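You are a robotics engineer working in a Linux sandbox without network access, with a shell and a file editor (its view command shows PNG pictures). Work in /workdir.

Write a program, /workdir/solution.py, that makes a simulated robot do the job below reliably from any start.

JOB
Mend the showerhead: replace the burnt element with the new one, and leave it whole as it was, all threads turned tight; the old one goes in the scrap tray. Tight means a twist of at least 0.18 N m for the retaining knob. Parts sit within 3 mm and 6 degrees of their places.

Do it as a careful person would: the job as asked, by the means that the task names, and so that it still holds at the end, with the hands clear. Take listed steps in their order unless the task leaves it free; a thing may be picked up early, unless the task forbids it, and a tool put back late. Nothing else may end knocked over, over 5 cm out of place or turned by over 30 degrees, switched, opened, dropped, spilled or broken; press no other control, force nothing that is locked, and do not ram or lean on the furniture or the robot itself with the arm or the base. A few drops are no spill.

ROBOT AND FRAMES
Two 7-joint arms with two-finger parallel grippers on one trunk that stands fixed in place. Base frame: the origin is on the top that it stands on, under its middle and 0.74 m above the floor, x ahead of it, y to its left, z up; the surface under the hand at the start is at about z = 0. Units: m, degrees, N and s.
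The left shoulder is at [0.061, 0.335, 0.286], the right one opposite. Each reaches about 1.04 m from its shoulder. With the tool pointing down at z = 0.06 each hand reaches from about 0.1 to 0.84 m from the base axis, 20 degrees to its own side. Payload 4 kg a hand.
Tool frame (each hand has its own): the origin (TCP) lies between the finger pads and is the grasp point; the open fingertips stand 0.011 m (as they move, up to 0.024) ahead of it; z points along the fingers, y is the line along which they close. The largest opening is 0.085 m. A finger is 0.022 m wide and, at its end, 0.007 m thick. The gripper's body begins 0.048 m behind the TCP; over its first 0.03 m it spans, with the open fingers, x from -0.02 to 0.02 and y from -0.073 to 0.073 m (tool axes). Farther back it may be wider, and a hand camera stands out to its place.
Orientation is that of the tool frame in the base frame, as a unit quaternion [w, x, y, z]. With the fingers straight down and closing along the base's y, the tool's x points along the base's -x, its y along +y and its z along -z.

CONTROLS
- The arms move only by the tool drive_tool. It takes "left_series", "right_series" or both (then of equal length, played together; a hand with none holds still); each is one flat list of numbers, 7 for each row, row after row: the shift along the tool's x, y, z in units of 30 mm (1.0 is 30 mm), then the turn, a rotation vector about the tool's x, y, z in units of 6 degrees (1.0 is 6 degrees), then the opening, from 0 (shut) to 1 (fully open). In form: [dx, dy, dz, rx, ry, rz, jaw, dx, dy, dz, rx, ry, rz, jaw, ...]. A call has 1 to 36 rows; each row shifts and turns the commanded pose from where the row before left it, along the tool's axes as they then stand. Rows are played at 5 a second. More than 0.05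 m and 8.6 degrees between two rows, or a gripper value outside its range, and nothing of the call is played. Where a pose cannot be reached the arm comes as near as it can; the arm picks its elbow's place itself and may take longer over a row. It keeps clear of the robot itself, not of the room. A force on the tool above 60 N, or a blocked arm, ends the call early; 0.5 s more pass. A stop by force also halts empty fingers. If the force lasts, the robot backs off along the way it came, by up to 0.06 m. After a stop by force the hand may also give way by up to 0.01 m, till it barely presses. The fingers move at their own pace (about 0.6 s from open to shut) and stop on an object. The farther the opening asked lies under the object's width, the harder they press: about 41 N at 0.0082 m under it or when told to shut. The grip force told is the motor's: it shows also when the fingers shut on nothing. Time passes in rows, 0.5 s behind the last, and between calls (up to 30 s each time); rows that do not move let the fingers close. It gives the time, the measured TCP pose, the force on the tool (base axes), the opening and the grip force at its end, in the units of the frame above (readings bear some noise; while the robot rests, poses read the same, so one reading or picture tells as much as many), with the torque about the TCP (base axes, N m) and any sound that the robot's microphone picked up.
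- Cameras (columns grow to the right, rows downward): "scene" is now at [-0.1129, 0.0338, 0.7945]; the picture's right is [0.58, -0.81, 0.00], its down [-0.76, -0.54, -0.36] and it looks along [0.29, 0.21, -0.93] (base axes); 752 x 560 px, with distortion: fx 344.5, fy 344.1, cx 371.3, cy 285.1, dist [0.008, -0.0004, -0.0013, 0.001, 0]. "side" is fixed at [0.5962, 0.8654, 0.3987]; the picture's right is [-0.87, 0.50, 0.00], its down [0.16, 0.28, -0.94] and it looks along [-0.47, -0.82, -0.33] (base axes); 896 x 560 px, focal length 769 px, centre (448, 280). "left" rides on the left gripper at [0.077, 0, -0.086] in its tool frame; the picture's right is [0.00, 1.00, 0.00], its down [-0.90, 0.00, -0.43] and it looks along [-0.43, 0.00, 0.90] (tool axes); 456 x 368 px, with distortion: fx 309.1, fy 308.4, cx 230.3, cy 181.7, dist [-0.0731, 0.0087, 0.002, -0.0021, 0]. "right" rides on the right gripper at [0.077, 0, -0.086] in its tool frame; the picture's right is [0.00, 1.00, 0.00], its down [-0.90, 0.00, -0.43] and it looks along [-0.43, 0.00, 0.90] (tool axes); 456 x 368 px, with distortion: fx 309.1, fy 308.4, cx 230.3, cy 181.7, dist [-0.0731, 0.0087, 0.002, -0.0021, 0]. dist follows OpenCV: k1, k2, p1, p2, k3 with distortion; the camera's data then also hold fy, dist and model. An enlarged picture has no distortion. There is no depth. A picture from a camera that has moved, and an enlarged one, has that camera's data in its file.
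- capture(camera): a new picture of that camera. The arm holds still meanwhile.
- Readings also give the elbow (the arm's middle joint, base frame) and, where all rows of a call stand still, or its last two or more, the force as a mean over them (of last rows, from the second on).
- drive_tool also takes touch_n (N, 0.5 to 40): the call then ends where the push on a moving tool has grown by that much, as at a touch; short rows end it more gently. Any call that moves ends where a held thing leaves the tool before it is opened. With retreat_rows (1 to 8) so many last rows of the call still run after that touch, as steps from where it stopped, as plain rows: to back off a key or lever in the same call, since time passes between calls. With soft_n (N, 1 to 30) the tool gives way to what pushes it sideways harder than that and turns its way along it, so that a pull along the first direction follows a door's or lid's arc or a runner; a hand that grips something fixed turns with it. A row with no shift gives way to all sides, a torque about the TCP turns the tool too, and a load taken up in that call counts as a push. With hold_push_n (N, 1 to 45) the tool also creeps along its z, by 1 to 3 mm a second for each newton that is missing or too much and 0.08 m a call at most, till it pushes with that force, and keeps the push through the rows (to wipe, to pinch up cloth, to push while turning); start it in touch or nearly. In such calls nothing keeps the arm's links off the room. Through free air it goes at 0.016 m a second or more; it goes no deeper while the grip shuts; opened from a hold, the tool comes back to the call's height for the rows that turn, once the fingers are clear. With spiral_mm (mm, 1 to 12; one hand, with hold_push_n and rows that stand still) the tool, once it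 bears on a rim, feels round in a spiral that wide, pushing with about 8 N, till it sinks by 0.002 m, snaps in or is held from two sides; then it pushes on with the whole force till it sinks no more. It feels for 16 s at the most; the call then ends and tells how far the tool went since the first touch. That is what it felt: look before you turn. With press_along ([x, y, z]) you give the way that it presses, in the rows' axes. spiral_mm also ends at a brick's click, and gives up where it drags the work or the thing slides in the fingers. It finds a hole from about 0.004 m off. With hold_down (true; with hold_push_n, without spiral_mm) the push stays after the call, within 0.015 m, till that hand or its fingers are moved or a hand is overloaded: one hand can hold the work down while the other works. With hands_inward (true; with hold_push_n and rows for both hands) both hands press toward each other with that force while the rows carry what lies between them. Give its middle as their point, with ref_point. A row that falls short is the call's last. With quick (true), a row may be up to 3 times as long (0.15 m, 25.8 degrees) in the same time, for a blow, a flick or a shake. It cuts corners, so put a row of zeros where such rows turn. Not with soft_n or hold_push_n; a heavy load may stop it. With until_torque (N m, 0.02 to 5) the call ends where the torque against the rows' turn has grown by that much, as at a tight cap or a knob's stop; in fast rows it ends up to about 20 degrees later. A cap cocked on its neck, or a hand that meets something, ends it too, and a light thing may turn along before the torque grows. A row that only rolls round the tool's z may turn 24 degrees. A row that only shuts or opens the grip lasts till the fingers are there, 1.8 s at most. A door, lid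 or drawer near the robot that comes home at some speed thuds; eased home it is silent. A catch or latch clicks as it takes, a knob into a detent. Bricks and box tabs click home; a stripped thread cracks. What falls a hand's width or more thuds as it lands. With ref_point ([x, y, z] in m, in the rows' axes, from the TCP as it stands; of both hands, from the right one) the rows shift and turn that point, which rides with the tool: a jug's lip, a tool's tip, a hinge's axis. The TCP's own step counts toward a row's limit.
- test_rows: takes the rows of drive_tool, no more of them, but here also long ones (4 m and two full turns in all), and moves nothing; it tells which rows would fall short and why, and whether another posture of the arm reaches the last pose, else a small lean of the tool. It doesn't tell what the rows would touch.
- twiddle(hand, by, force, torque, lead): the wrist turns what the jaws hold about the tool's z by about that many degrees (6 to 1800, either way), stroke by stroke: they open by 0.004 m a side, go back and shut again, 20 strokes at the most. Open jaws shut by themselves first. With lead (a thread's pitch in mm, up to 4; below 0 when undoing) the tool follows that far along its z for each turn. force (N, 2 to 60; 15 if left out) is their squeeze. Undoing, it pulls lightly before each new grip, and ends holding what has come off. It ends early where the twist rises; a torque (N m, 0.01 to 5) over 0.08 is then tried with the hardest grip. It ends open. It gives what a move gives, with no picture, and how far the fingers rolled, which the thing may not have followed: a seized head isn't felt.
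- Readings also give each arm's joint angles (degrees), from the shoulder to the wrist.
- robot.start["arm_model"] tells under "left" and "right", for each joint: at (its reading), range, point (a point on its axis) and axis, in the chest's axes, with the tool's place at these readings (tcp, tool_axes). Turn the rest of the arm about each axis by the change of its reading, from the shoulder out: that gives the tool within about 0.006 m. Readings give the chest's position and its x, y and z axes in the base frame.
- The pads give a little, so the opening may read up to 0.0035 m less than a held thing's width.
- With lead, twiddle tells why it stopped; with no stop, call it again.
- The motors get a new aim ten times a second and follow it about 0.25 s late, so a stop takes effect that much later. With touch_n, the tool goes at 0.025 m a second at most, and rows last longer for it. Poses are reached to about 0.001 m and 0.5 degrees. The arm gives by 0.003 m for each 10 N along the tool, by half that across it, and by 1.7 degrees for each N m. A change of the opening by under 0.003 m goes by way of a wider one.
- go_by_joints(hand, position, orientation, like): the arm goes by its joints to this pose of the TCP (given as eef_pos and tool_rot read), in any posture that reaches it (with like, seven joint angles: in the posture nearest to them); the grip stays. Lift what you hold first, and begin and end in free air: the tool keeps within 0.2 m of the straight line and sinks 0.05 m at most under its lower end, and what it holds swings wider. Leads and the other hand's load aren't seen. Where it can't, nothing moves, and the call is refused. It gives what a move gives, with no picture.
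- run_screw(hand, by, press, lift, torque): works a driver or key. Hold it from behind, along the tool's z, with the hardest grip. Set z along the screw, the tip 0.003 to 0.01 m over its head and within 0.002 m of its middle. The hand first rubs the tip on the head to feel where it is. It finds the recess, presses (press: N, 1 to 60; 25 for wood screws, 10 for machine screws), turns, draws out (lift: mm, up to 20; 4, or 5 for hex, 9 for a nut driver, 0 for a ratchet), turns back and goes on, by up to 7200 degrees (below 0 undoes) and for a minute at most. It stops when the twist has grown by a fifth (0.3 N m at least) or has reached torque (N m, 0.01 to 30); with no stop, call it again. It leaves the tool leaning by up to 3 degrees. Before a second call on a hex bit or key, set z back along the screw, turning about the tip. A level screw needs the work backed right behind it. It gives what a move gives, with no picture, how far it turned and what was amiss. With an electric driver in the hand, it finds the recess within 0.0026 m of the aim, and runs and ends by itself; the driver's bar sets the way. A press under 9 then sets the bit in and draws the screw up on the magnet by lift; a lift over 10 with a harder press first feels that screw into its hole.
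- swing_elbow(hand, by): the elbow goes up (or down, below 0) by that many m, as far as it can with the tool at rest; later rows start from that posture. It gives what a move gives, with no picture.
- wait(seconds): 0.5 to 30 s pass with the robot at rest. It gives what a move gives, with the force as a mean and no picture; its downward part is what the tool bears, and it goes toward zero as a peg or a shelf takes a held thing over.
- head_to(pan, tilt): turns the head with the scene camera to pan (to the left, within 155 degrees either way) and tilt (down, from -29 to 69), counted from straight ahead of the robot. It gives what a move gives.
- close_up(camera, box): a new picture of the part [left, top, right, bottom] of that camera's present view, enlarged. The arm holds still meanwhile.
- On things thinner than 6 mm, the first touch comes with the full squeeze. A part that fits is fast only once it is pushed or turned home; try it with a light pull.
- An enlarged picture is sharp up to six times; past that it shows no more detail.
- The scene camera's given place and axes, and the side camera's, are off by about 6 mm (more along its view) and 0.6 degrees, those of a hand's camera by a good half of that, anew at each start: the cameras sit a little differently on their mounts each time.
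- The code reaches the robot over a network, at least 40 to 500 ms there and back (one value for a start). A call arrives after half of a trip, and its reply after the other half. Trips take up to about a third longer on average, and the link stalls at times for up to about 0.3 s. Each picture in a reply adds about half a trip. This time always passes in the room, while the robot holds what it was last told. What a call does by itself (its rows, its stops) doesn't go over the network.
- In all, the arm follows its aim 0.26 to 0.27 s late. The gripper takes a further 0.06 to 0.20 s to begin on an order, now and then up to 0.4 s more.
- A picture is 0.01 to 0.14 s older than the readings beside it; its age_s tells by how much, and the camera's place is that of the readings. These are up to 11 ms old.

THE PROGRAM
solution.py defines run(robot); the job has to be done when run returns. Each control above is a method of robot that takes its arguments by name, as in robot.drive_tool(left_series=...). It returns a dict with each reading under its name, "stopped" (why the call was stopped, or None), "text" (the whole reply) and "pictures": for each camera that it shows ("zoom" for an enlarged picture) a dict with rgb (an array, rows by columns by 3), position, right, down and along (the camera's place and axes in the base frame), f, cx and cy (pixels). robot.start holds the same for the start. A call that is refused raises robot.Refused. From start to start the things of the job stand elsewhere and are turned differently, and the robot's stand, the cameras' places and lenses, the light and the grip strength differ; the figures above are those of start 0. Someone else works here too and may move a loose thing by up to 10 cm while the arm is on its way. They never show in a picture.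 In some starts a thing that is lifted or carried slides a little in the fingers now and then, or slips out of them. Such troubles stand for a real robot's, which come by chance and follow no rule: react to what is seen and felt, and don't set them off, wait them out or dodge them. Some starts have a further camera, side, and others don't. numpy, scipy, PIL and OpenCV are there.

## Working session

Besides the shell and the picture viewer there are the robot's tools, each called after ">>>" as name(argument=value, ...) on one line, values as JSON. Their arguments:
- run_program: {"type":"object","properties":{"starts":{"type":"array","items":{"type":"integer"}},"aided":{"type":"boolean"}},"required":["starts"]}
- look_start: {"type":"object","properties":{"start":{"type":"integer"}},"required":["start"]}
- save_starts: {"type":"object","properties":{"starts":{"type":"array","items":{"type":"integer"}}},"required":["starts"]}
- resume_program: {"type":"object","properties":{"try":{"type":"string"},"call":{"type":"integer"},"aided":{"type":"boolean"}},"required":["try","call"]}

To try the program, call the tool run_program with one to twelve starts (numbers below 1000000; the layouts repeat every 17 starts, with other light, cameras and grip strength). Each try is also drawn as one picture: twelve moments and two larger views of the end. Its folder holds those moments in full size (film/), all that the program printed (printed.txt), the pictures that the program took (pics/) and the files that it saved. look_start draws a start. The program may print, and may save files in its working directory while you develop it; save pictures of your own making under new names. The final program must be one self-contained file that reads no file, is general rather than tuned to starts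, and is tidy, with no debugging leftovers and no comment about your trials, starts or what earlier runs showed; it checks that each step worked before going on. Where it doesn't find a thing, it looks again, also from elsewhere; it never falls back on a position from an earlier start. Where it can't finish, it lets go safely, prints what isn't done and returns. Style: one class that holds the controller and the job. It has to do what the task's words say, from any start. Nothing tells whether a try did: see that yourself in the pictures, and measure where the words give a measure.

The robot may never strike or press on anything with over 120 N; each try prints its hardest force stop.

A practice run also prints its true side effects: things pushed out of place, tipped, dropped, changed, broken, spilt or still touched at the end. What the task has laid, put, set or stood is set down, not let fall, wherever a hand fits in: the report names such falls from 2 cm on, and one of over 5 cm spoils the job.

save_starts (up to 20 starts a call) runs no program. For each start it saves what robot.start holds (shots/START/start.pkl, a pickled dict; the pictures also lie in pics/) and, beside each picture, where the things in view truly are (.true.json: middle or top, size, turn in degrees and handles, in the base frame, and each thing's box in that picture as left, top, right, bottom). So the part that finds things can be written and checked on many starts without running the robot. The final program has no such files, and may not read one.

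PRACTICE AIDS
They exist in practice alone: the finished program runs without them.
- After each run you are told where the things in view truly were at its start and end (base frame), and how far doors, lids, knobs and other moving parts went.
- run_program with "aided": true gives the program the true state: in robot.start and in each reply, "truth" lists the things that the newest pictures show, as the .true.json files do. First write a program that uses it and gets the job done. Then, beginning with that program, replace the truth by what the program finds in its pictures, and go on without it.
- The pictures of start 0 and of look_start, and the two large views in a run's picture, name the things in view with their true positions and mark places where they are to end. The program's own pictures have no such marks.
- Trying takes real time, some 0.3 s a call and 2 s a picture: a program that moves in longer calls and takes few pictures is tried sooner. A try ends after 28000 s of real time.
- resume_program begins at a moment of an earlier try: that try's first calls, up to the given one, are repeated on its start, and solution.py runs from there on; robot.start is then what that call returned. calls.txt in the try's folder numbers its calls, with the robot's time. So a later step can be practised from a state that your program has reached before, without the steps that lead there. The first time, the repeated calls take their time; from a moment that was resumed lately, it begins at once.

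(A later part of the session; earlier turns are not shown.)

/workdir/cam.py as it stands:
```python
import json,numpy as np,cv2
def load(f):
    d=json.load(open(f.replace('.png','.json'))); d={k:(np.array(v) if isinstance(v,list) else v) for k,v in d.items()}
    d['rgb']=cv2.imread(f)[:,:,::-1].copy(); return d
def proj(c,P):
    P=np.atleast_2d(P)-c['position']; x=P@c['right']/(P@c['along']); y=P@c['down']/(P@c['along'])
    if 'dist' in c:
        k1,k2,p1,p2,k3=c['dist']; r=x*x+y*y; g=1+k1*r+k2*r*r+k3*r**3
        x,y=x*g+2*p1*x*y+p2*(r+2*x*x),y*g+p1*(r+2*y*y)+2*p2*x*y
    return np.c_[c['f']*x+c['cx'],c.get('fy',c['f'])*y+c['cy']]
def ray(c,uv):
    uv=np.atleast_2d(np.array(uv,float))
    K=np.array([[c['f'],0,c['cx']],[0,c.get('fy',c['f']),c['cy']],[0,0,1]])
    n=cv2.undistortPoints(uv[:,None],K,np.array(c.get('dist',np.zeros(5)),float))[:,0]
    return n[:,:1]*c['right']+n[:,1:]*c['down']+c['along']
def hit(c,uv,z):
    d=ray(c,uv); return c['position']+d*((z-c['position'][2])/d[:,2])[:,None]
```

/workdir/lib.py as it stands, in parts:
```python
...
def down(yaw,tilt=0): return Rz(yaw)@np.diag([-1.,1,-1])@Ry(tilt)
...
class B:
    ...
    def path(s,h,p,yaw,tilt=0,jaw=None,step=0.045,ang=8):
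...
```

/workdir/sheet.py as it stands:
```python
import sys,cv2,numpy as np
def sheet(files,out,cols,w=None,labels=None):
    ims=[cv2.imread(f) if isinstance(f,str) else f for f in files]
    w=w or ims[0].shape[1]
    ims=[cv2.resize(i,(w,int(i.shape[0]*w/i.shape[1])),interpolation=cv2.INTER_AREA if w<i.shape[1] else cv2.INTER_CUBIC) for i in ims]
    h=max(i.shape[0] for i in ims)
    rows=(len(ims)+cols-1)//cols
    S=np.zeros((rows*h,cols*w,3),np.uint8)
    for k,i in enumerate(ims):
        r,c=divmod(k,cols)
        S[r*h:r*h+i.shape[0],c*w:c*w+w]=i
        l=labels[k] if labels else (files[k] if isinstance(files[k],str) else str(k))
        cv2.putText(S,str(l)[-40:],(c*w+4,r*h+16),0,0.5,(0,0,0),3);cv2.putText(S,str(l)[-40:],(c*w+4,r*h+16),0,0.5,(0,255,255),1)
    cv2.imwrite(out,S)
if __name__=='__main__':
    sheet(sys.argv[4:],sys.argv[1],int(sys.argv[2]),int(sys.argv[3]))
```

```bash
cd /workdir; cat > kin.py <<'E'
import numpy as np, pickle
from scipy.spatial.transform import Rotation as Rot
class Arm:
    def __init__(s,m,chest=(0,0,0.2858)):
        s.at=np.radians(m['at']); s.pt=np.array(m['point'])+chest; s.ax=np.array(m['axis']); s.ax/=np.linalg.norm(s.ax,axis=1)[:,None]
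        s.tcp=np.array(m['tcp'])+chest; s.R=np.array(m['tool_axes']).T; s.rng=np.radians(m['range'])
    def fk(s,q):
        R=np.eye(3); t=np.zeros(3); P=[];A=[]
        for i in range(7):
            p=R@s.pt[i]+t; a=R@s.ax[i]; P.append(p);A.append(a)
            Q=Rot.from_rotvec(a*(q[i]-s.at[i])).as_matrix(); R=Q@R; t=Q@(t-p)+p
        return R@s.tcp+t,R@s.R,np.array(P),np.array(A)
    def step(s,q,p,R,w=np.ones(7),it=3,null=None):
        for _ in range(it):
            pc,Rc,P,A=s.fk(q)
            e=np.r_[p-pc,Rot.from_matrix(R@Rc.T).as_rotvec()]
            J=np.vstack([np.cross(A,pc-P).T,A.T])*w
            q=q+w*(J.T@np.linalg.solve(J@J.T+1e-6*np.eye(6),e))
        return q
E
python - <<'E'
from kin import *
from lib import down
np.set_printoptions(precision=4,suppress=True,linewidth=170)
d=pickle.load(open('shots/0/start.pkl','rb'))
for h in('left','right'):
    a=Arm(d['arm_model'][h]); p,R,P,A=a.fk(np.zeros(7)); print(h,p,R,P,A,sep='\n')
E
grep -n "right p=" runs/009_start3/printed.txt | cut -c1-200 | sed -E 's/F=.*q=/q=/' | head -70
```

```text
left
[0.0601 0.3286 1.3305]
[[-1.      0.0001  0.    ]
 [-0.0001 -1.     -0.    ]
 [ 0.     -0.      1.    ]]
[[0.06   0.33   0.1575]
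 [0.06   0.3354 0.2858]
 [0.06   0.3418 0.4962]
 [0.06   0.3354 0.7066]
 [0.06   0.329  0.9151]
 [0.06   0.3288 1.021 ]
 [0.0601 0.3286 1.1884]]
[[ 0.      0.     -1.    ]
 [ 0.0001  1.      0.    ]
 [ 0.      0.      1.    ]
 [-0.      1.      0.0001]
 [-0.0001 -0.      1.    ]
 [-0.0001  1.      0.0001]
 [ 0.     -0.      1.    ]]
right
[ 0.0601 -0.3288  1.3306]
[[-1.      0.      0.0001]
 [-0.     -1.     -0.    ]
 [ 0.0001 -0.      1.    ]]
[[ 0.06   -0.33    0.1575]
 [ 0.06   -0.3354  0.2858]
 [ 0.06   -0.3418  0.4962]
 [ 0.0599 -0.3354  0.7066]
 [ 0.06   -0.329   0.9151]
 [ 0.06   -0.3288  1.0211]
 [ 0.0601 -0.3287  1.1885]]
[[ 0.      0.      1.    ]
 [-0.      1.      0.    ]
 [ 0.      0.     -1.    ]
 [-0.0002  1.      0.    ]
 [-0.      0.0001 -1.    ]
 [-0.0001  1.      0.0001]
 [-0.0001  0.     -1.    ]]
1:[go] t=155.9 right p=[0.3203 0.0097 0.19  ] yaw=-0.0 q=[22, 31, -46, 99, 25, 61, 104]
2:[go] t=157.5 right p=[0.3198 0.009  0.0352] yaw=0.1 q=[30, 44, -34, 109, 39, 38, 92]
3:[touch] t=158.6 right p=[0.3203 0.0097 0.0352] yaw=0.1 F=[-0.5, -2.0, -0.8] T=[0.11, -0.02, 0.0] w=0.0315 g=43.2 stop=stopped in row 2 (right hand): the force on the tool changed by as much as was a
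5:[open] t=159.8 right p=[0.3202 0.0085 0.0343] yaw=0.1 q=[30, 45, -34, 109, 39, 39, 92]
6:[go] t=160.8 right p=[0.3189 0.0125 0.0984] yaw=-0.5 q=[26, 39, -40, 106, 33, 48, 97]
11:[go] t=162.2 right p=[0.3199 0.0097 0.1996] yaw=0.1 q=[21, 30, -47, 98, 25, 62, 104]
12:[go] t=163.8 right p=[0.176  0.0979 0.1901] yaw=-30.0 q=[68, 26, -9, 97, 4, 58, 72]
18:[go] t=165.4 right p=[0.176  0.0974 0.1486] yaw=-29.9 q=[69, 29, -9, 101, 6, 51, 70]
19:[go] t=166.8 right p=[0.1741 0.0984 0.1288] yaw=-29.9 q=[69, 31, -9, 102, 6, 48, 70]
20:[grip] t=168.0 right p=[0.1741 0.0984 0.129 ] yaw=-29.9 q=[69, 31, -9, 102, 6, 48, 70]
21:[go] t=169.2 right p=[0.1745 0.0982 0.1394] yaw=-29.9 q=[69, 30, -9, 101, 6, 50, 70]
22:[go] t=170.8 right p=[0.175  0.0981 0.2035] yaw=-29.9 q=[68, 25, -10, 96, 5, 60, 71]
27:[go] t=176.4 right p=[ 0.1091 -0.04    0.2033] yaw=149.9 q=[97, 6, 19, 122, -3, 53, -107]
28:[go] t=177.6 right p=[ 0.1108 -0.0393  0.0705] yaw=149.9 q=[92, 24, 16, 133, -16, 24, -93]
29:[touch] t=179.1 right p=[ 0.1099 -0.04    0.0635] yaw=149.9 F=[0.0, -0.8, -0.7] T=[0.02, -0.01, -0.03] w=0.0317 g=42.7 stop=stopped in row 4 (right hand): the force on the tool changed by as much a
31:[open] t=180.3 right p=[ 0.1099 -0.04    0.0634] yaw=149.9 q=[91, 26, 15, 134, -17, 22, -93]
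32:[go] t=181.6 right p=[ 0.1099 -0.0399  0.1341] yaw=150.0 q=[98, 15, 21, 129, -8, 38, -100]
39:[go] t=182.7 right p=[ 0.1102 -0.0408  0.2001] yaw=150.0 q=[100, 6, 22, 123, -3, 52, -106]
40:[go] t=187.9 right p=[0.1753 0.0982 0.19  ] yaw=-29.8 q=[68, 26, -10, 96, 5, 59, 71]
48:[go] t=189.3 right p=[0.1749 0.0993 0.1304] yaw=-29.7 q=[68, 31, -10, 102, 7, 48, 69]
49:[go] t=190.7 right p=[0.1748 0.098  0.1104] yaw=-30.2 q=[68, 32, -9, 103, 7, 45, 68]
50:[grip] t=192.6 right p=[0.1748 0.098  0.1108] yaw=-30.2 q=[68, 32, -9, 103, 7, 45, 68]
51:[go] t=193.8 right p=[0.175  0.0974 0.1209] yaw=-30.2 q=[68, 31, -10, 103, 7, 47, 68]
52:[go] t=195.2 right p=[0.1747 0.097  0.1691] yaw=-30.3 q=[68, 27, -9, 99, 5, 54, 70]
59:[go] t=197.4 right p=[ 0.3854 -0.0295  0.1676] yaw=0.2 q=[32, 28, -15, 99, 8, 55, 130]
60:[go] t=198.7 right p=[ 0.3844 -0.0286  0.0365] yaw=0.1 q=[35, 41, -10, 107, 12, 34, 127]
61:[touch] t=200.1 right p=[ 0.3844 -0.0289  0.0291] yaw=0.1 F=[-0.7, 1.1, 0.5] T=[0.02, -0.03, 0.0] w=0.022 g=43.1 stop=stopped in row 4 (right hand): the force on the tool changed by as much as was 
63:[open] t=201.5 right p=[ 0.3852 -0.0293  0.0288] yaw=-0.3 q=[36, 42, -10, 106, 12, 33, 126]
64:[go] t=202.7 right p=[ 0.3848 -0.0305  0.0995] yaw=0.1 q=[34, 34, -13, 104, 11, 43, 127]
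71:[go] t=204.1 right p=[ 0.3851 -0.0307  0.2005] yaw=0.2 q=[32, 25, -15, 96, 7, 59, 131]
72:[go] t=206.3 right p=[0.1746 0.1    0.1892] yaw=-30.2 q=[67, 26, -11, 96, 6, 58, 70]
80:[go] t=207.6 right p=[0.1757 0.0983 0.1077] yaw=-30.3 q=[68, 33, -11, 104, 8, 44, 67]
81:[go] t=209.0 right p=[0.1756 0.0963 0.0891] yaw=-29.7 q=[67, 35, -11, 104, 9, 42, 67]
82:[grip] t=210.9 right p=[0.1757 0.0968 0.0894] yaw=-29.7 q=[68, 34, -11, 105, 9, 42, 67]
83:[go] t=212.2 right p=[0.1752 0.098  0.0988] yaw=-30.1 q=[67, 34, -11, 104, 9, 44, 67]
84:[go] t=214.2 right p=[0.1747 0.0977 0.1996] yaw=-30.1 q=[66, 25, -12, 96, 6, 59, 70]
92:[go] t=216.6 right p=[ 0.3913 -0.1242  0.2014] yaw=-0.1 q=[23, 18, -11, 106, 4, 56, 144]
93:[go] t=217.8 right p=[ 0.39   -0.1264  0.067 ] yaw=-0.1 q=[26, 32, -8, 116, 8, 32, 140]
94:[touch] t=219.2 right p=[ 0.3902 -0.1242  0.0593] yaw=0.2 F=[-0.2, 0.3, -0.3] T=[0.03, -0.01, 0.04] w=0.0479 g=43.1 stop=stopped in row 4 (right hand): the force on the tool changed by as much as w
96:[open] t=220.4 right p=[ 0.3902 -0.1242  0.0593] yaw=0.2 q=[26, 33, -8, 116, 8, 31, 140]
97:[go] t=221.6 right p=[ 0.3903 -0.1257  0.1292] yaw=0.2 q=[23, 25, -11, 112, 7, 43, 142]
105:[go] t=222.8 right p=[ 0.3897 -0.1255  0.2006] yaw=-0.2 q=[22, 18, -13, 106, 5, 56, 143]
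106:[go] t=225.6 right p=[0.174  0.098  0.1912] yaw=-29.5 q=[65, 26, -13, 97, 6, 58, 70]
```

```bash
cd /workdir; cat > t1.py <<'E'
from kin import *
from lib import down
np.set_printoptions(precision=1,suppress=True,linewidth=170)
d=pickle.load(open('shots/0/start.pkl','rb'))
a=Arm(d['arm_model']['right'])
def sim(q,p0,y0,p1,y1,w):
    q=np.radians(q); p0=np.array(p0);p1=np.array(p1)
    for t in np.linspace(0,1,60): q=a.step(q,p0+(p1-p0)*t,down(y0+(y1-y0)*t),w)
    return np.degrees(q)
cases=[([68,25,-10,96,5,60,71],[.175,.098,.2035],-30,[.1091,-.04,.2033],150,[97,6,19,122,-3,53,-107]),
([100,6,22,123,-3,52,-106],[.1102,-.0408,.2],150,[.1753,.0982,.19],-30,[68,26,-10,96,5,59,71]),
([21,30,-47,98,25,62,104],[.32,.0097,.2],0,[.176,.0979,.19],-30,[68,26,-9,97,4,58,72]),
([68,27,-9,99,5,54,70],[.1747,.097,.169],-30,[.3854,-.0295,.1676],0,[32,28,-15,99,8,55,130]),
([66,25,-12,96,6,59,70],[.1747,.0977,.2],-30,[.3913,-.1242,.2014],0,[23,18,-11,106,4,56,144]),
([97,6,19,122,-3,53,-107],[.1091,-.04,.2033],150,[.11,-.04,.0705],150,[92,24,16,133,-16,24,-93])]
for c in cases:
    print('real',c[5]); print('  pinv',sim(*c[:5],np.ones(7)))
E
python t1.py; grep -h "right p=" runs/008_start3/printed.txt runs/012_start3/printed.txt runs/006_start3/printed.txt| cut -c1-220 | sed -E 's/F=.*q=/q=/' | head -90
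```

```text
real [97, 6, 19, 122, -3, 53, -107]
  pinv [ 31.1  12.5 -56.8 120.   13.   53.7 234.9]
real [68, 26, -10, 96, 5, 59, 71]
  pinv [ 111.7   33.3   57.1   98.7  -30.5   65.1 -255.5]
real [68, 26, -9, 97, 4, 58, 72]
  pinv [ 49.2  30.3 -38.3  96.3  21.   60.8  55.9]
real [32, 28, -15, 99, 8, 55, 130]
  pinv [ 32.8  27.6 -14.   99.    7.9  54.4 130.1]
real [23, 18, -11, 106, 4, 56, 144]
  pinv [ 22.8  18.5 -11.5 105.7   4.4  56.2 143.9]
real [92, 24, 16, 133, -16, 24, -93]
  pinv [ 90.3  24.3  13.3 133.3 -13.7  23.6 -95.6]
[raw] t=98.3 right p=[0.1751 0.098  0.1444] yaw=93.1 q=[112, 38, 58, 103, -37, 60, -127]
[raw] t=104.4 right p=[0.1753 0.0978 0.1459] yaw=33.2 q=[44, 38, -49, 100, 33, 58, 108]
[raw] t=105.9 right p=[0.1751 0.098  0.1461] yaw=33.2 q=[44, 38, -49, 100, 33, 58, 108]
[gbj] t=120.1 right p=[0.1749 0.098  0.1457] yaw=123.4 q=[46, 36, -44, 100, 30, 57, -159]
[raw] t=121.1 right p=[0.175  0.0978 0.1462] yaw=92.9 q=[60, 31, -22, 100, 14, 52, -175]
[raw] t=127.3 right p=[0.1757 0.0981 0.1479] yaw=33.4 q=[33, 68, -94, 99, 68, 90, 80]
[raw] t=133.6 right p=[0.1753 0.098  0.1485] yaw=93.1 q=[110, 36, 54, 102, -33, 59, -130]
[raw] t=139.9 right p=[0.1753 0.0978 0.1502] yaw=33.1 q=[43, 38, -50, 99, 34, 59, 108]
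[raw] t=146.1 right p=[0.1751 0.0981 0.1503] yaw=92.8 q=[107, 35, 49, 102, -30, 58, -133]
[raw] t=152.3 right p=[0.1754 0.0978 0.1537] yaw=33.2 q=[43, 38, -51, 99, 34, 60, 108]
[raw] t=154.1 right p=[0.1748 0.0977 0.1814] yaw=33.2 q=[42, 36, -53, 97, 32, 64, 109]
[gc] t=397.4 right p=[0.3232 0.0075 0.2002] yaw=-60.1 q=[45, 23, -9, 99, 4, 58, 64]
[gc] t=398.6 right p=[0.3222 0.0083 0.0802] yaw=-59.9 q=[47, 34, -6, 108, 6, 39, 63]
[gc] t=400.4 right p=[0.3219 0.008  0.0267] yaw=-59.9 q=[48, 40, -6, 110, 7, 30, 62]
[grip] t=402.2 right p=[0.322  0.008  0.0266] yaw=-59.9 q=[48, 40, -6, 110, 7, 30, 62]
[gc] t=403.7 right p=[0.3222 0.0077 0.1702] yaw=-59.9 q=[46, 25, -8, 102, 4, 53, 64]
[gc] t=405.1 right p=[0.1739 0.0984 0.1705] yaw=-59.9 q=[68, 27, -11, 99, 6, 55, 40]
[gc] t=415.6 right p=[0.1753 0.098  0.1592] yaw=29.9 q=[53, 32, -32, 99, 20, 55, 117]
[seat] t=417.0 right p=[0.1752 0.0978 0.1529] yaw=29.8 q=[53, 32, -32, 100, 20, 54, 117]
[raw] t=418.2 right p=[0.1748 0.0978 0.1518] yaw=29.8 q=[53, 32, -32, 100, 20, 54, 117]
[screw] t=423.6 right p=[0.1747 0.0981 0.1495] yaw=90.1 q=[109, 36, 52, 102, -32, 59, -134]
[raw] t=429.5 right p=[0.1758 0.0978 0.1503] yaw=30.1 q=[42, 39, -52, 99, 35, 60, 104]
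[screw] t=435.2 right p=[0.1749 0.0983 0.1487] yaw=89.9 q=[108, 35, 51, 102, -32, 58, -135]
[raw] t=440.8 right p=[0.1748 0.0974 0.1473] yaw=30.0 q=[44, 38, -49, 100, 33, 58, 106]
[screw] t=446.3 right p=[0.1746 0.0977 0.1465] yaw=90.2 q=[110, 37, 55, 102, -35, 60, -132]
[raw] t=451.8 right p=[0.1753 0.0981 0.1462] yaw=30.2 q=[44, 38, -49, 100, 33, 58, 105]
[screw] t=457.5 right p=[0.1748 0.0984 0.1453] yaw=90.0 q=[107, 35, 49, 102, -31, 57, -135]
[raw] t=463.0 right p=[0.1752 0.0985 0.1444] yaw=30.3 q=[44, 38, -48, 100, 33, 57, 106]
[screw] t=468.6 right p=[0.1748 0.0977 0.1432] yaw=89.8 q=[108, 36, 51, 103, -32, 57, -134]
[raw] t=474.1 right p=[0.1748 0.0979 0.1419] yaw=30.3 q=[45, 37, -46, 100, 32, 56, 107]
[screw] t=479.8 right p=[0.1748 0.0984 0.1408] yaw=89.9 q=[107, 36, 50, 102, -32, 57, -134]
[raw] t=485.3 right p=[0.1754 0.0981 0.1401] yaw=30.3 q=[45, 38, -47, 100, 32, 56, 106]
[screw] t=490.9 right p=[0.1747 0.0984 0.1391] yaw=89.8 q=[107, 36, 49, 103, -32, 56, -135]
[raw] t=496.6 right p=[0.1753 0.0975 0.138 ] yaw=30.2 q=[46, 37, -45, 100, 31, 56, 107]
[screw] t=497.8 right p=[0.1748 0.0979 0.1389] yaw=29.3 q=[46, 37, -45, 101, 31, 55, 107]
[rest] t=499.1 right p=[0.1748 0.098  0.1389] yaw=29.5 q=[46, 37, -45, 101, 31, 55, 107]
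[tight] t=500.1 right p=[0.1748 0.0981 0.1388] yaw=26.9 q=[46, 37, -44, 101, 30, 55, 105]
[tight] t=501.1 right p=[0.1749 0.0981 0.1388] yaw=23.5 q=[46, 37, -43, 101, 30, 54, 102]
[tight] t=502.1 right p=[0.1749 0.0983 0.1389] yaw=20.7 q=[47, 36, -43, 101, 29, 54, 100]
[tight] t=503.3 right p=[0.175  0.0982 0.1388] yaw=17.6 q=[47, 36, -42, 101, 28, 54, 97]
[tight] t=504.4 right p=[0.175  0.0981 0.1388] yaw=14.8 q=[48, 36, -41, 101, 28, 54, 95]
[tight] t=505.4 right p=[0.175  0.0984 0.1389] yaw=11.6 q=[48, 36, -40, 101, 27, 54, 92]
[tight] t=506.4 right p=[0.1749 0.0982 0.1388] yaw=8.7 q=[48, 35, -40, 101, 27, 53, 90]
[tight] t=507.4 right p=[0.1751 0.0985 0.1387] yaw=5.7 q=[49, 35, -39, 101, 26, 53, 87]
[tight] t=508.4 right p=[0.1751 0.0981 0.1386] yaw=2.7 q=[49, 35, -38, 101, 26, 53, 85]
[tight] t=509.4 right p=[0.1752 0.0983 0.1387] yaw=-0.3 q=[50, 35, -37, 101, 25, 53, 82]
[tight] t=510.5 right p=[0.1752 0.0984 0.1387] yaw=-3.6 q=[50, 34, -36, 101, 24, 53, 80]
[tight] t=511.5 right p=[0.1751 0.0982 0.1386] yaw=-6.4 q=[51, 34, -36, 101, 24, 52, 77]
[raw] t=21.7 right p=[0.1747 0.098  0.1402] yaw=33.1 q=[59.3, 31.2, -22.6, 100.9, 14.8, 50.8, 124.7]
[grip] t=22.7 right p=[0.1746 0.098  0.1402] yaw=33.1 q=[59.9, 31.1, -22.3, 101.0, 15.2, 50.8, 124.1]
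[raw] t=26.3 right p=[0.1749 0.0977 0.14  ] yaw=-147.1 q=[92.1, 30.3, 25.1, 102.0, -15.8, 51.4, -27.1]
[grip] t=27.8 right p=[0.1749 0.0979 0.14  ] yaw=-147.0 q=[92.1, 30.3, 25.1, 102.0, -15.7, 51.4, -27.1]
[raw] t=31.5 right p=[0.1752 0.0981 0.1409] yaw=33.1 q=[58.5, 31.3, -23.8, 100.8, 15.5, 51.0, 124.1]
[raw] t=32.8 right p=[0.1748 0.0979 0.142 ] yaw=33.1 q=[58.4, 31.3, -23.9, 100.7, 15.3, 51.2, 124.2]
[raw] t=33.6 right p=[0.1747 0.0985 0.1408] yaw=33.0 q=[58.6, 31.3, -23.8, 100.8, 15.6, 51.0, 123.8]
[grip] t=35.0 right p=[0.1754 0.0982 0.1422] yaw=33.0 q=[58.7, 31.2, -23.7, 100.8, 15.7, 51.2, 123.7]
[raw] t=38.6 right p=[0.1756 0.0976 0.1412] yaw=-147.1 q=[92.0, 30.1, 24.7, 102.0, -15.0, 51.4, -27.8]
[grip] t=40.1 right p=[0.1753 0.0982 0.1412] yaw=-147.0 q=[92.0, 30.1, 24.7, 101.9, -15.0, 51.4, -27.8]
[raw] t=43.8 right p=[0.1749 0.0975 0.1423] yaw=33.5 q=[58.8, 31.0, -23.3, 101.0, 15.0, 50.8, 124.9]
[raw] t=45.0 right p=[0.1755 0.0984 0.1435] yaw=33.2 q=[58.8, 31.0, -23.2, 100.7, 14.9, 51.2, 124.8]
[raw] t=45.8 right p=[0.1749 0.0984 0.1424] yaw=33.2 q=[59.1, 31.0, -23.1, 100.9, 15.2, 50.8, 124.4]
[grip] t=47.7 right p=[0.1748 0.0982 0.1424] yaw=33.2 q=[59.1, 30.9, -23.1, 101.1, 15.2, 50.7, 124.3]
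[raw] t=51.3 right p=[0.1752 0.0979 0.1429] yaw=-146.9 q=[91.3, 29.7, 23.5, 101.9, -14.1, 51.3, -28.6]
[grip] t=52.8 right p=[0.1751 0.0979 0.1429] yaw=-147.1 q=[91.3, 29.7, 23.5, 101.9, -14.1, 51.3, -28.8]
[raw] t=56.5 right p=[0.1747 0.0982 0.1437] yaw=33.0 q=[58.9, 30.9, -23.3, 100.7, 15.1, 51.3, 124.4]
[raw] t=57.8 right p=[0.1747 0.0981 0.1445] yaw=32.9 q=[58.9, 30.9, -23.3, 100.7, 15.0, 51.3, 124.2]
[raw] t=58.6 right p=[0.1754 0.0981 0.1438] yaw=32.9 q=[58.8, 30.9, -23.3, 100.8, 15.1, 51.1, 124.2]
[grip] t=59.6 right p=[0.1754 0.0983 0.1439] yaw=32.9 q=[59.0, 31.1, -23.3, 100.3, 15.1, 51.8, 124.3]
[raw] t=63.2 right p=[0.1757 0.098  0.1448] yaw=-147.1 q=[91.7, 29.7, 24.7, 101.7, -15.2, 51.9, -27.6]
[grip] t=64.5 right p=[0.1752 0.098  0.1446] yaw=-147.0 q=[91.8, 29.8, 24.6, 101.7, -15.1, 51.8, -27.6]
[raw] t=68.3 right p=[0.1748 0.0979 0.1452] yaw=33.0 q=[58.6, 30.9, -23.8, 100.6, 15.3, 51.7, 124.1]
[raw] t=69.6 right p=[0.1749 0.0977 0.1464] yaw=32.9 q=[58.5, 30.9, -23.8, 100.4, 15.2, 51.9, 124.1]
[raw] t=70.4 right p=[0.1747 0.0983 0.1451] yaw=32.9 q=[58.7, 30.9, -23.7, 100.6, 15.4, 51.6, 123.8]
[grip] t=71.5 right p=[0.1748 0.0982 0.1464] yaw=32.9 q=[58.8, 31.0, -23.8, 100.1, 15.4, 52.4, 123.9]
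[raw] t=75.1 right p=[0.1748 0.0984 0.1457] yaw=-147.0 q=[91.1, 29.6, 23.7, 101.5, -14.6, 52.0, -28.2]
[grip] t=76.8 right p=[0.1752 0.098  0.1459] yaw=-146.9 q=[91.1, 29.5, 23.6, 101.6, -14.5, 52.0, -28.0]
[raw] t=80.5 right p=[0.1749 0.0979 0.1467] yaw=33.2 q=[59.2, 30.8, -22.8, 100.2, 14.5, 52.0, 125.1]
[raw] t=81.7 right p=[0.175  0.0984 0.1474] yaw=33.1 q=[59.3, 30.8, -22.8, 99.9, 14.5, 52.4, 124.9]
[raw] t=82.5 right p=[0.175  0.0987 0.1467] yaw=33.1 q=[59.4, 30.8, -22.7, 100.2, 14.7, 52.1, 124.7]
[grip] t=83.5 right p=[0.1749 0.0988 0.1469] yaw=33.1 q=[59.4, 30.7, -22.7, 100.2, 14.7, 52.0, 124.7]
[raw] t=87.1 right p=[0.1753 0.0981 0.1477] yaw=-147.0 q=[90.9, 29.3, 23.2, 101.5, -13.9, 52.1, -28.7]
[grip] t=88.3 right p=[0.1752 0.0982 0.1479] yaw=-146.8 q=[90.9, 29.3, 23.1, 101.5, -13.8, 52.1, -28.6]
[raw] t=92.0 right p=[0.1754 0.0981 0.1486] yaw=33.0 q=[58.3, 30.7, -24.1, 100.3, 15.3, 52.1, 124.2]
[raw] t=93.2 right p=[0.175 0.098 0.149] yaw=32.8 q=[58.3, 30.6, -24.1, 100.3, 15.2, 52.2, 124.0]
[raw] t=94.1 right p=[0.1753 0.0986 0.1487] yaw=33.1 q=[58.4, 30.8, -24.1, 100.1, 15.4, 52.3, 124.0]
[raw] t=95.3 right p=[0.1798 0.0979 0.1645] yaw=32.8 q=[58.4, 29.3, -23.2, 98.7, 13.7, 54.9, 125.9]
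```

```bash
cd /workdir; cat >> t1.py <<'E'
print()
cases=[([68,25,-10,96,5,60,71],[.175,.098,.2035],-30,[.1091,-.04,.2033],-210,[97,6,19,122,-3,53,-107]),
([100,6,22,123,-3,52,-106],[.1102,-.0408,.2],150,[.1753,.0982,.19],330,[68,26,-10,96,5,59,71]),
([42,36,-53,97,32,64,109],[.175,.098,.18],33,[.32,.0097,.19],0,[22,31,-46,99,25,61,104]),
([46,25,-8,102,4,53,64],[.322,.008,.17],-60,[.174,.098,.17],-60,[68,27,-11,99,6,55,40]),
([68,27,-11,99,6,55,40],[.174,.098,.17],-60,[.175,.098,.159],30,[53,32,-32,99,20,55,117]),
([53,32,-32,100,20,54,117],[.175,.098,.152],30,[.175,.098,.15],-270,[109,36,52,102,-32,59,-134]),
([109,36,52,102,-32,59,-134],[.175,.098,.15],-270,[.175,.098,.15],30,[42,39,-52,99,35,60,104]),
([59.9,31.1,-22.3,101,15.2,50.8,124.1],[.175,.098,.14],33,[.175,.098,.14],-147,[92.1,30.3,25.1,102,-15.8,51.4,-27.1]),
]
for c in cases:
    print('real',c[5]); print('  pinv',sim(*c[:5],np.ones(7)))
E
python t1.py | tail -n 17; cat runs/009_start3/solution.py | sed -n '/^def run/,$p' | head -40
```

```text
real [97, 6, 19, 122, -3, 53, -107]
  pinv [  98.4    5.9   20.1  121.9   -2.5   52.6 -106.9]
real [68, 26, -10, 96, 5, 59, 71]
  pinv [68.3 25.5 -9.2 97.   4.7 57.9 70.9]
real [22, 31, -46, 99, 25, 61, 104]
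  pinv [ 21.2  30.9 -46.5  99.1  25.2  61.  103.8]
real [68, 27, -11, 99, 6, 55, 40]
  pinv [ 67.9  27.  -10.   98.9   5.6  54.6  39.9]
real [53, 32, -32, 99, 20, 55, 117]
  pinv [ 52.3  31.8 -33.6  99.1  20.7  55.4 116.1]
real [109, 36, 52, 102, -32, 59, -134]
  pinv [ 105.9   33.8   47.1  101.9  -29.    57.1 -137.4]
real [42, 39, -52, 99, 35, 60, 104]
  pinv [ 56.6  31.1 -26.9 100.   17.   52.9 119.5]
real [92.1, 30.3, 25.1, 102, -15.8, 51.4, -27.1]
  pinv [ 92.2  30.2  25.3 102.2 -16.   51.2 -26.8]
def run(robot):
    b=B(robot); h='right'; g='left'
    b.jaw[g]=0; b.jaw[h]=0
    c=np.array([0.175,0.098])
    def place(xy,yaw,zt,ztravel,op):
        b.go(h,[*xy,ztravel],yaw)
        b.go(h,[*xy,zt+0.008],yaw)
        b.go(h,[*xy,zt-0.006],yaw,step=0.004,touch_n=3,tag='touch')
        b.raw(h,[[0]*6+[op]]*2,'open')
        b.go(h,[*xy,zt+0.07],yaw)
        b.cap(h); b.parts()
        b.go(h,[*xy,0.2],yaw)
    place((0.32,0.01),0,0.027,0.19,0.55)
    spots=[((0.11,-0.04),150),((0.385,-0.03),0),((0.39,-0.125),0)]
    for k in range(3):
        b.go(h,[*c,0.19],-30,jaw=0.8)
        b.cap(h); b.parts(); b.zoom(h,[120,90,340,300])
        on=[t for t in b.last['truth'] if 'foot_top_z' in t and np.hypot(*(np.array(t['centre'][:2])-c))<0.01 and 'body' not in t['name']]
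        t=max(on,key=lambda t:t['foot_top_z'][1]); print('PICK',t)
        z0,z1=t['foot_top_z']; z=z1+0.022-(0.009 if k<2 else 0.016)
        op=0.55 if k<2 else min(1,(t['size'][0]+0.014)/0.085)
        b.go(h,[*c,z+0.02],-30,jaw=op)
        b.go(h,[*c,z],-30,step=0.005,touch_n=5)
        b.cap(h)
        b.grip(h,0)
        z=b.pose(h)[0][2]
        b.go(h,[*c,z+0.01],-30,step=0.005)
        b.go(h,[*c,z+0.128-z0+0.012],-30,step=0.015)
        b.cap(h); b.parts(); b.zoom('scene',[150,130,390,380])
        place(*spots[k],z-z0,b.pose(h)[0][2],op)
    b.go(h,[*c,0.19],-30,jaw=0.8)
    b.cap(h); b.parts(); b.zoom(h,[120,90,340,300]); b.zoom('scene',[170,200,350,370])
```

```bash
cd /workdir; ls runs/009_start3/pics/*.png runs/011_start3/pics/*.png runs/012_start3/pics/*.png runs/003_start3/pics/*.png | xargs -n1 basename | tr '\n' ' '; P9=runs/009_start3/pics; P11=runs/011_start3/pics; python sheet.py v/a.png 4 456 $P9/102*.png $P9/122*.png $P9/141*.png $P9/161*.png $P11/229*.png $P11/233*.png $P11/266*.png $P11/270*.png $P11/287*.png $P11/304*.png runs/012_start3/pics/323*.png $P11/239*.png $P11/276*.png $P11/293*.png $P11/311*.png runs/012_start3/pics/328*.png
```

```text
000_left.png 000_right.png 000_scene.png 000_side.png 002_right.png 004_right.png 006_right.png 007_zoom.png 010_zoom.png 091_scene.png 097_right.png 101_right.png 102_zoom.png 105_right.png 109_right.png 110_zoom.png 117_right.png 121_right.png 122_zoom.png 125_right.png 129_right.png 130_zoom.png 137_right.png 140_right.png 141_zoom.png 144_right.png 149_right.png 150_zoom.png 156_right.png 160_right.png 161_zoom.png 162_zoom.png 221_right.png 228_right.png 229_zoom.png 232_right.png 233_zoom.png 238_zoom.png 239_right.png 250_zoom.png 262_right.png 265_right.png 266_zoom.png 269_right.png 270_zoom.png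 275_zoom.png 276_right.png 282_right.png 283_zoom.png 286_right.png 287_zoom.png 292_zoom.png 293_right.png 299_right.png 300_zoom.png 303_right.png 304_zoom.png 310_zoom.png 311_right.png 316_right.png 317_zoom.png 318_zoom.png 322_right.png 323_zoom.png 328_zoom.png 
```

View /workdir/v/a.png

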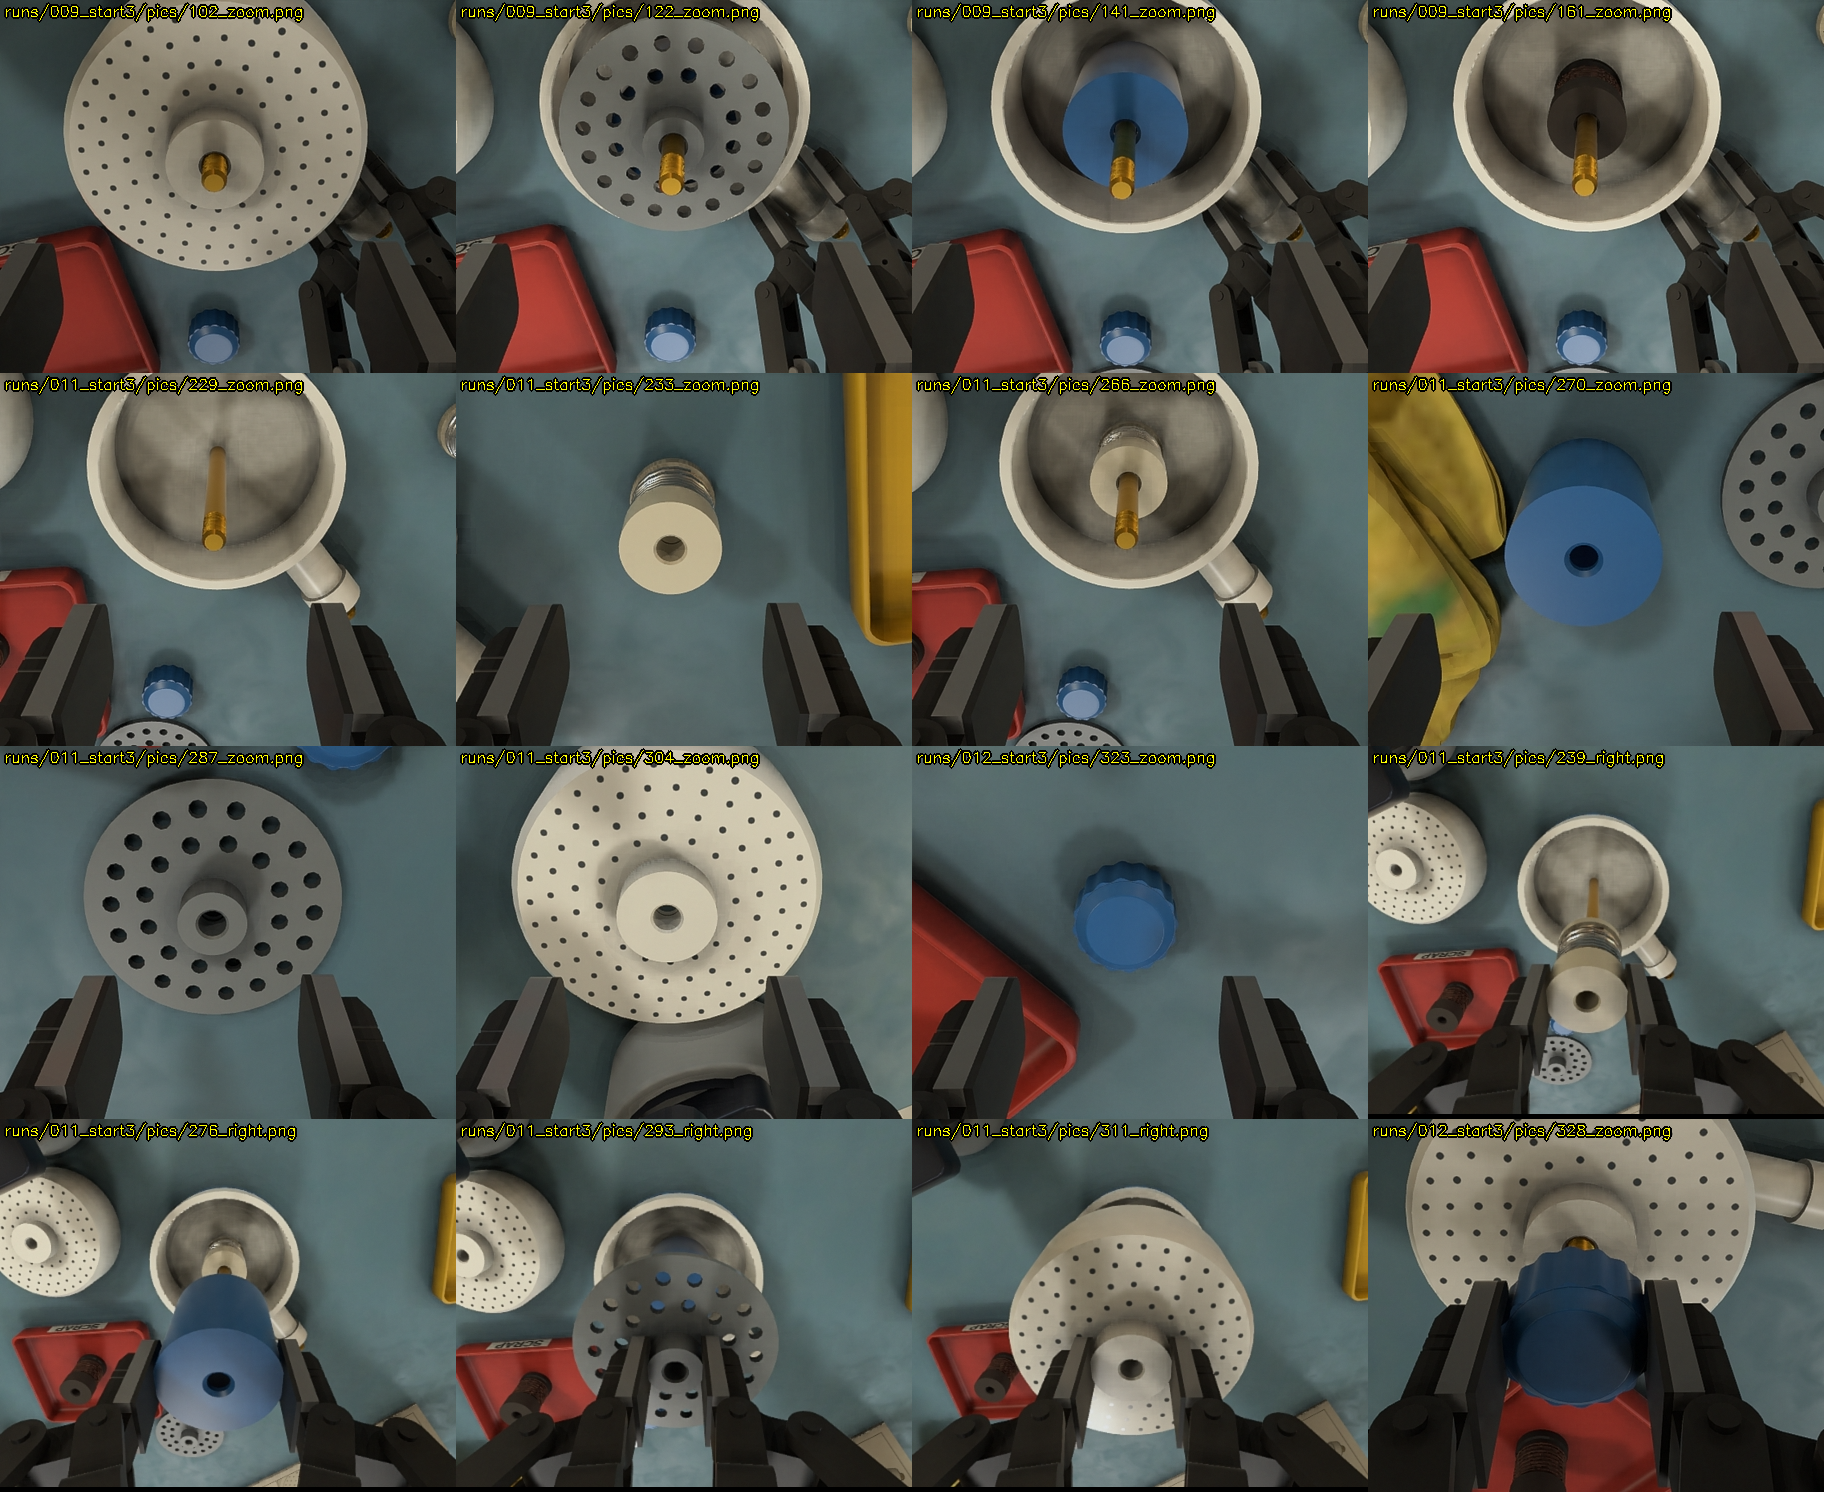

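```bash
cd /workdir; python - <<'E'
import pickle,numpy as np,cv2
from cam import *
from sheet import sheet
ims=[]
for s in (3,1,9,12):
    c=load(f'shots/{s}/pics/000_side.png') if __import__('os').path.exists(f'shots/{s}/pics/000_side.png') else None
    if c is None:
        import glob; print(glob.glob(f'shots/{s}/pics/*')); break
    im=c['rgb'][:,:,::-1].copy()
    for x in (-.15,-.1,-.05,0,.05):
        p=proj(c,[[x,0,z] for z in np.arange(0,.81,.1)])
        for a,b in zip(p[:-1],p[1:]):
            cv2.line(im,tuple(map(int,a)),tuple(map(int,b)),(0,255,0) if x==0 else (0,255,255),1); cv2.circle(im,tuple(map(int,a)),2,(0,0,255),-1)
    ims.append(im); print(s,c['position'])
sheet(ims,'v/a.png',2,896)
E
```

```text
3 [0.6214 0.8467 0.488 ]
1 [0.8791 0.8725 0.5121]
9 [0.9837 0.2798 0.5121]
12 [-0.9445 -1.2245  0.7352]
```

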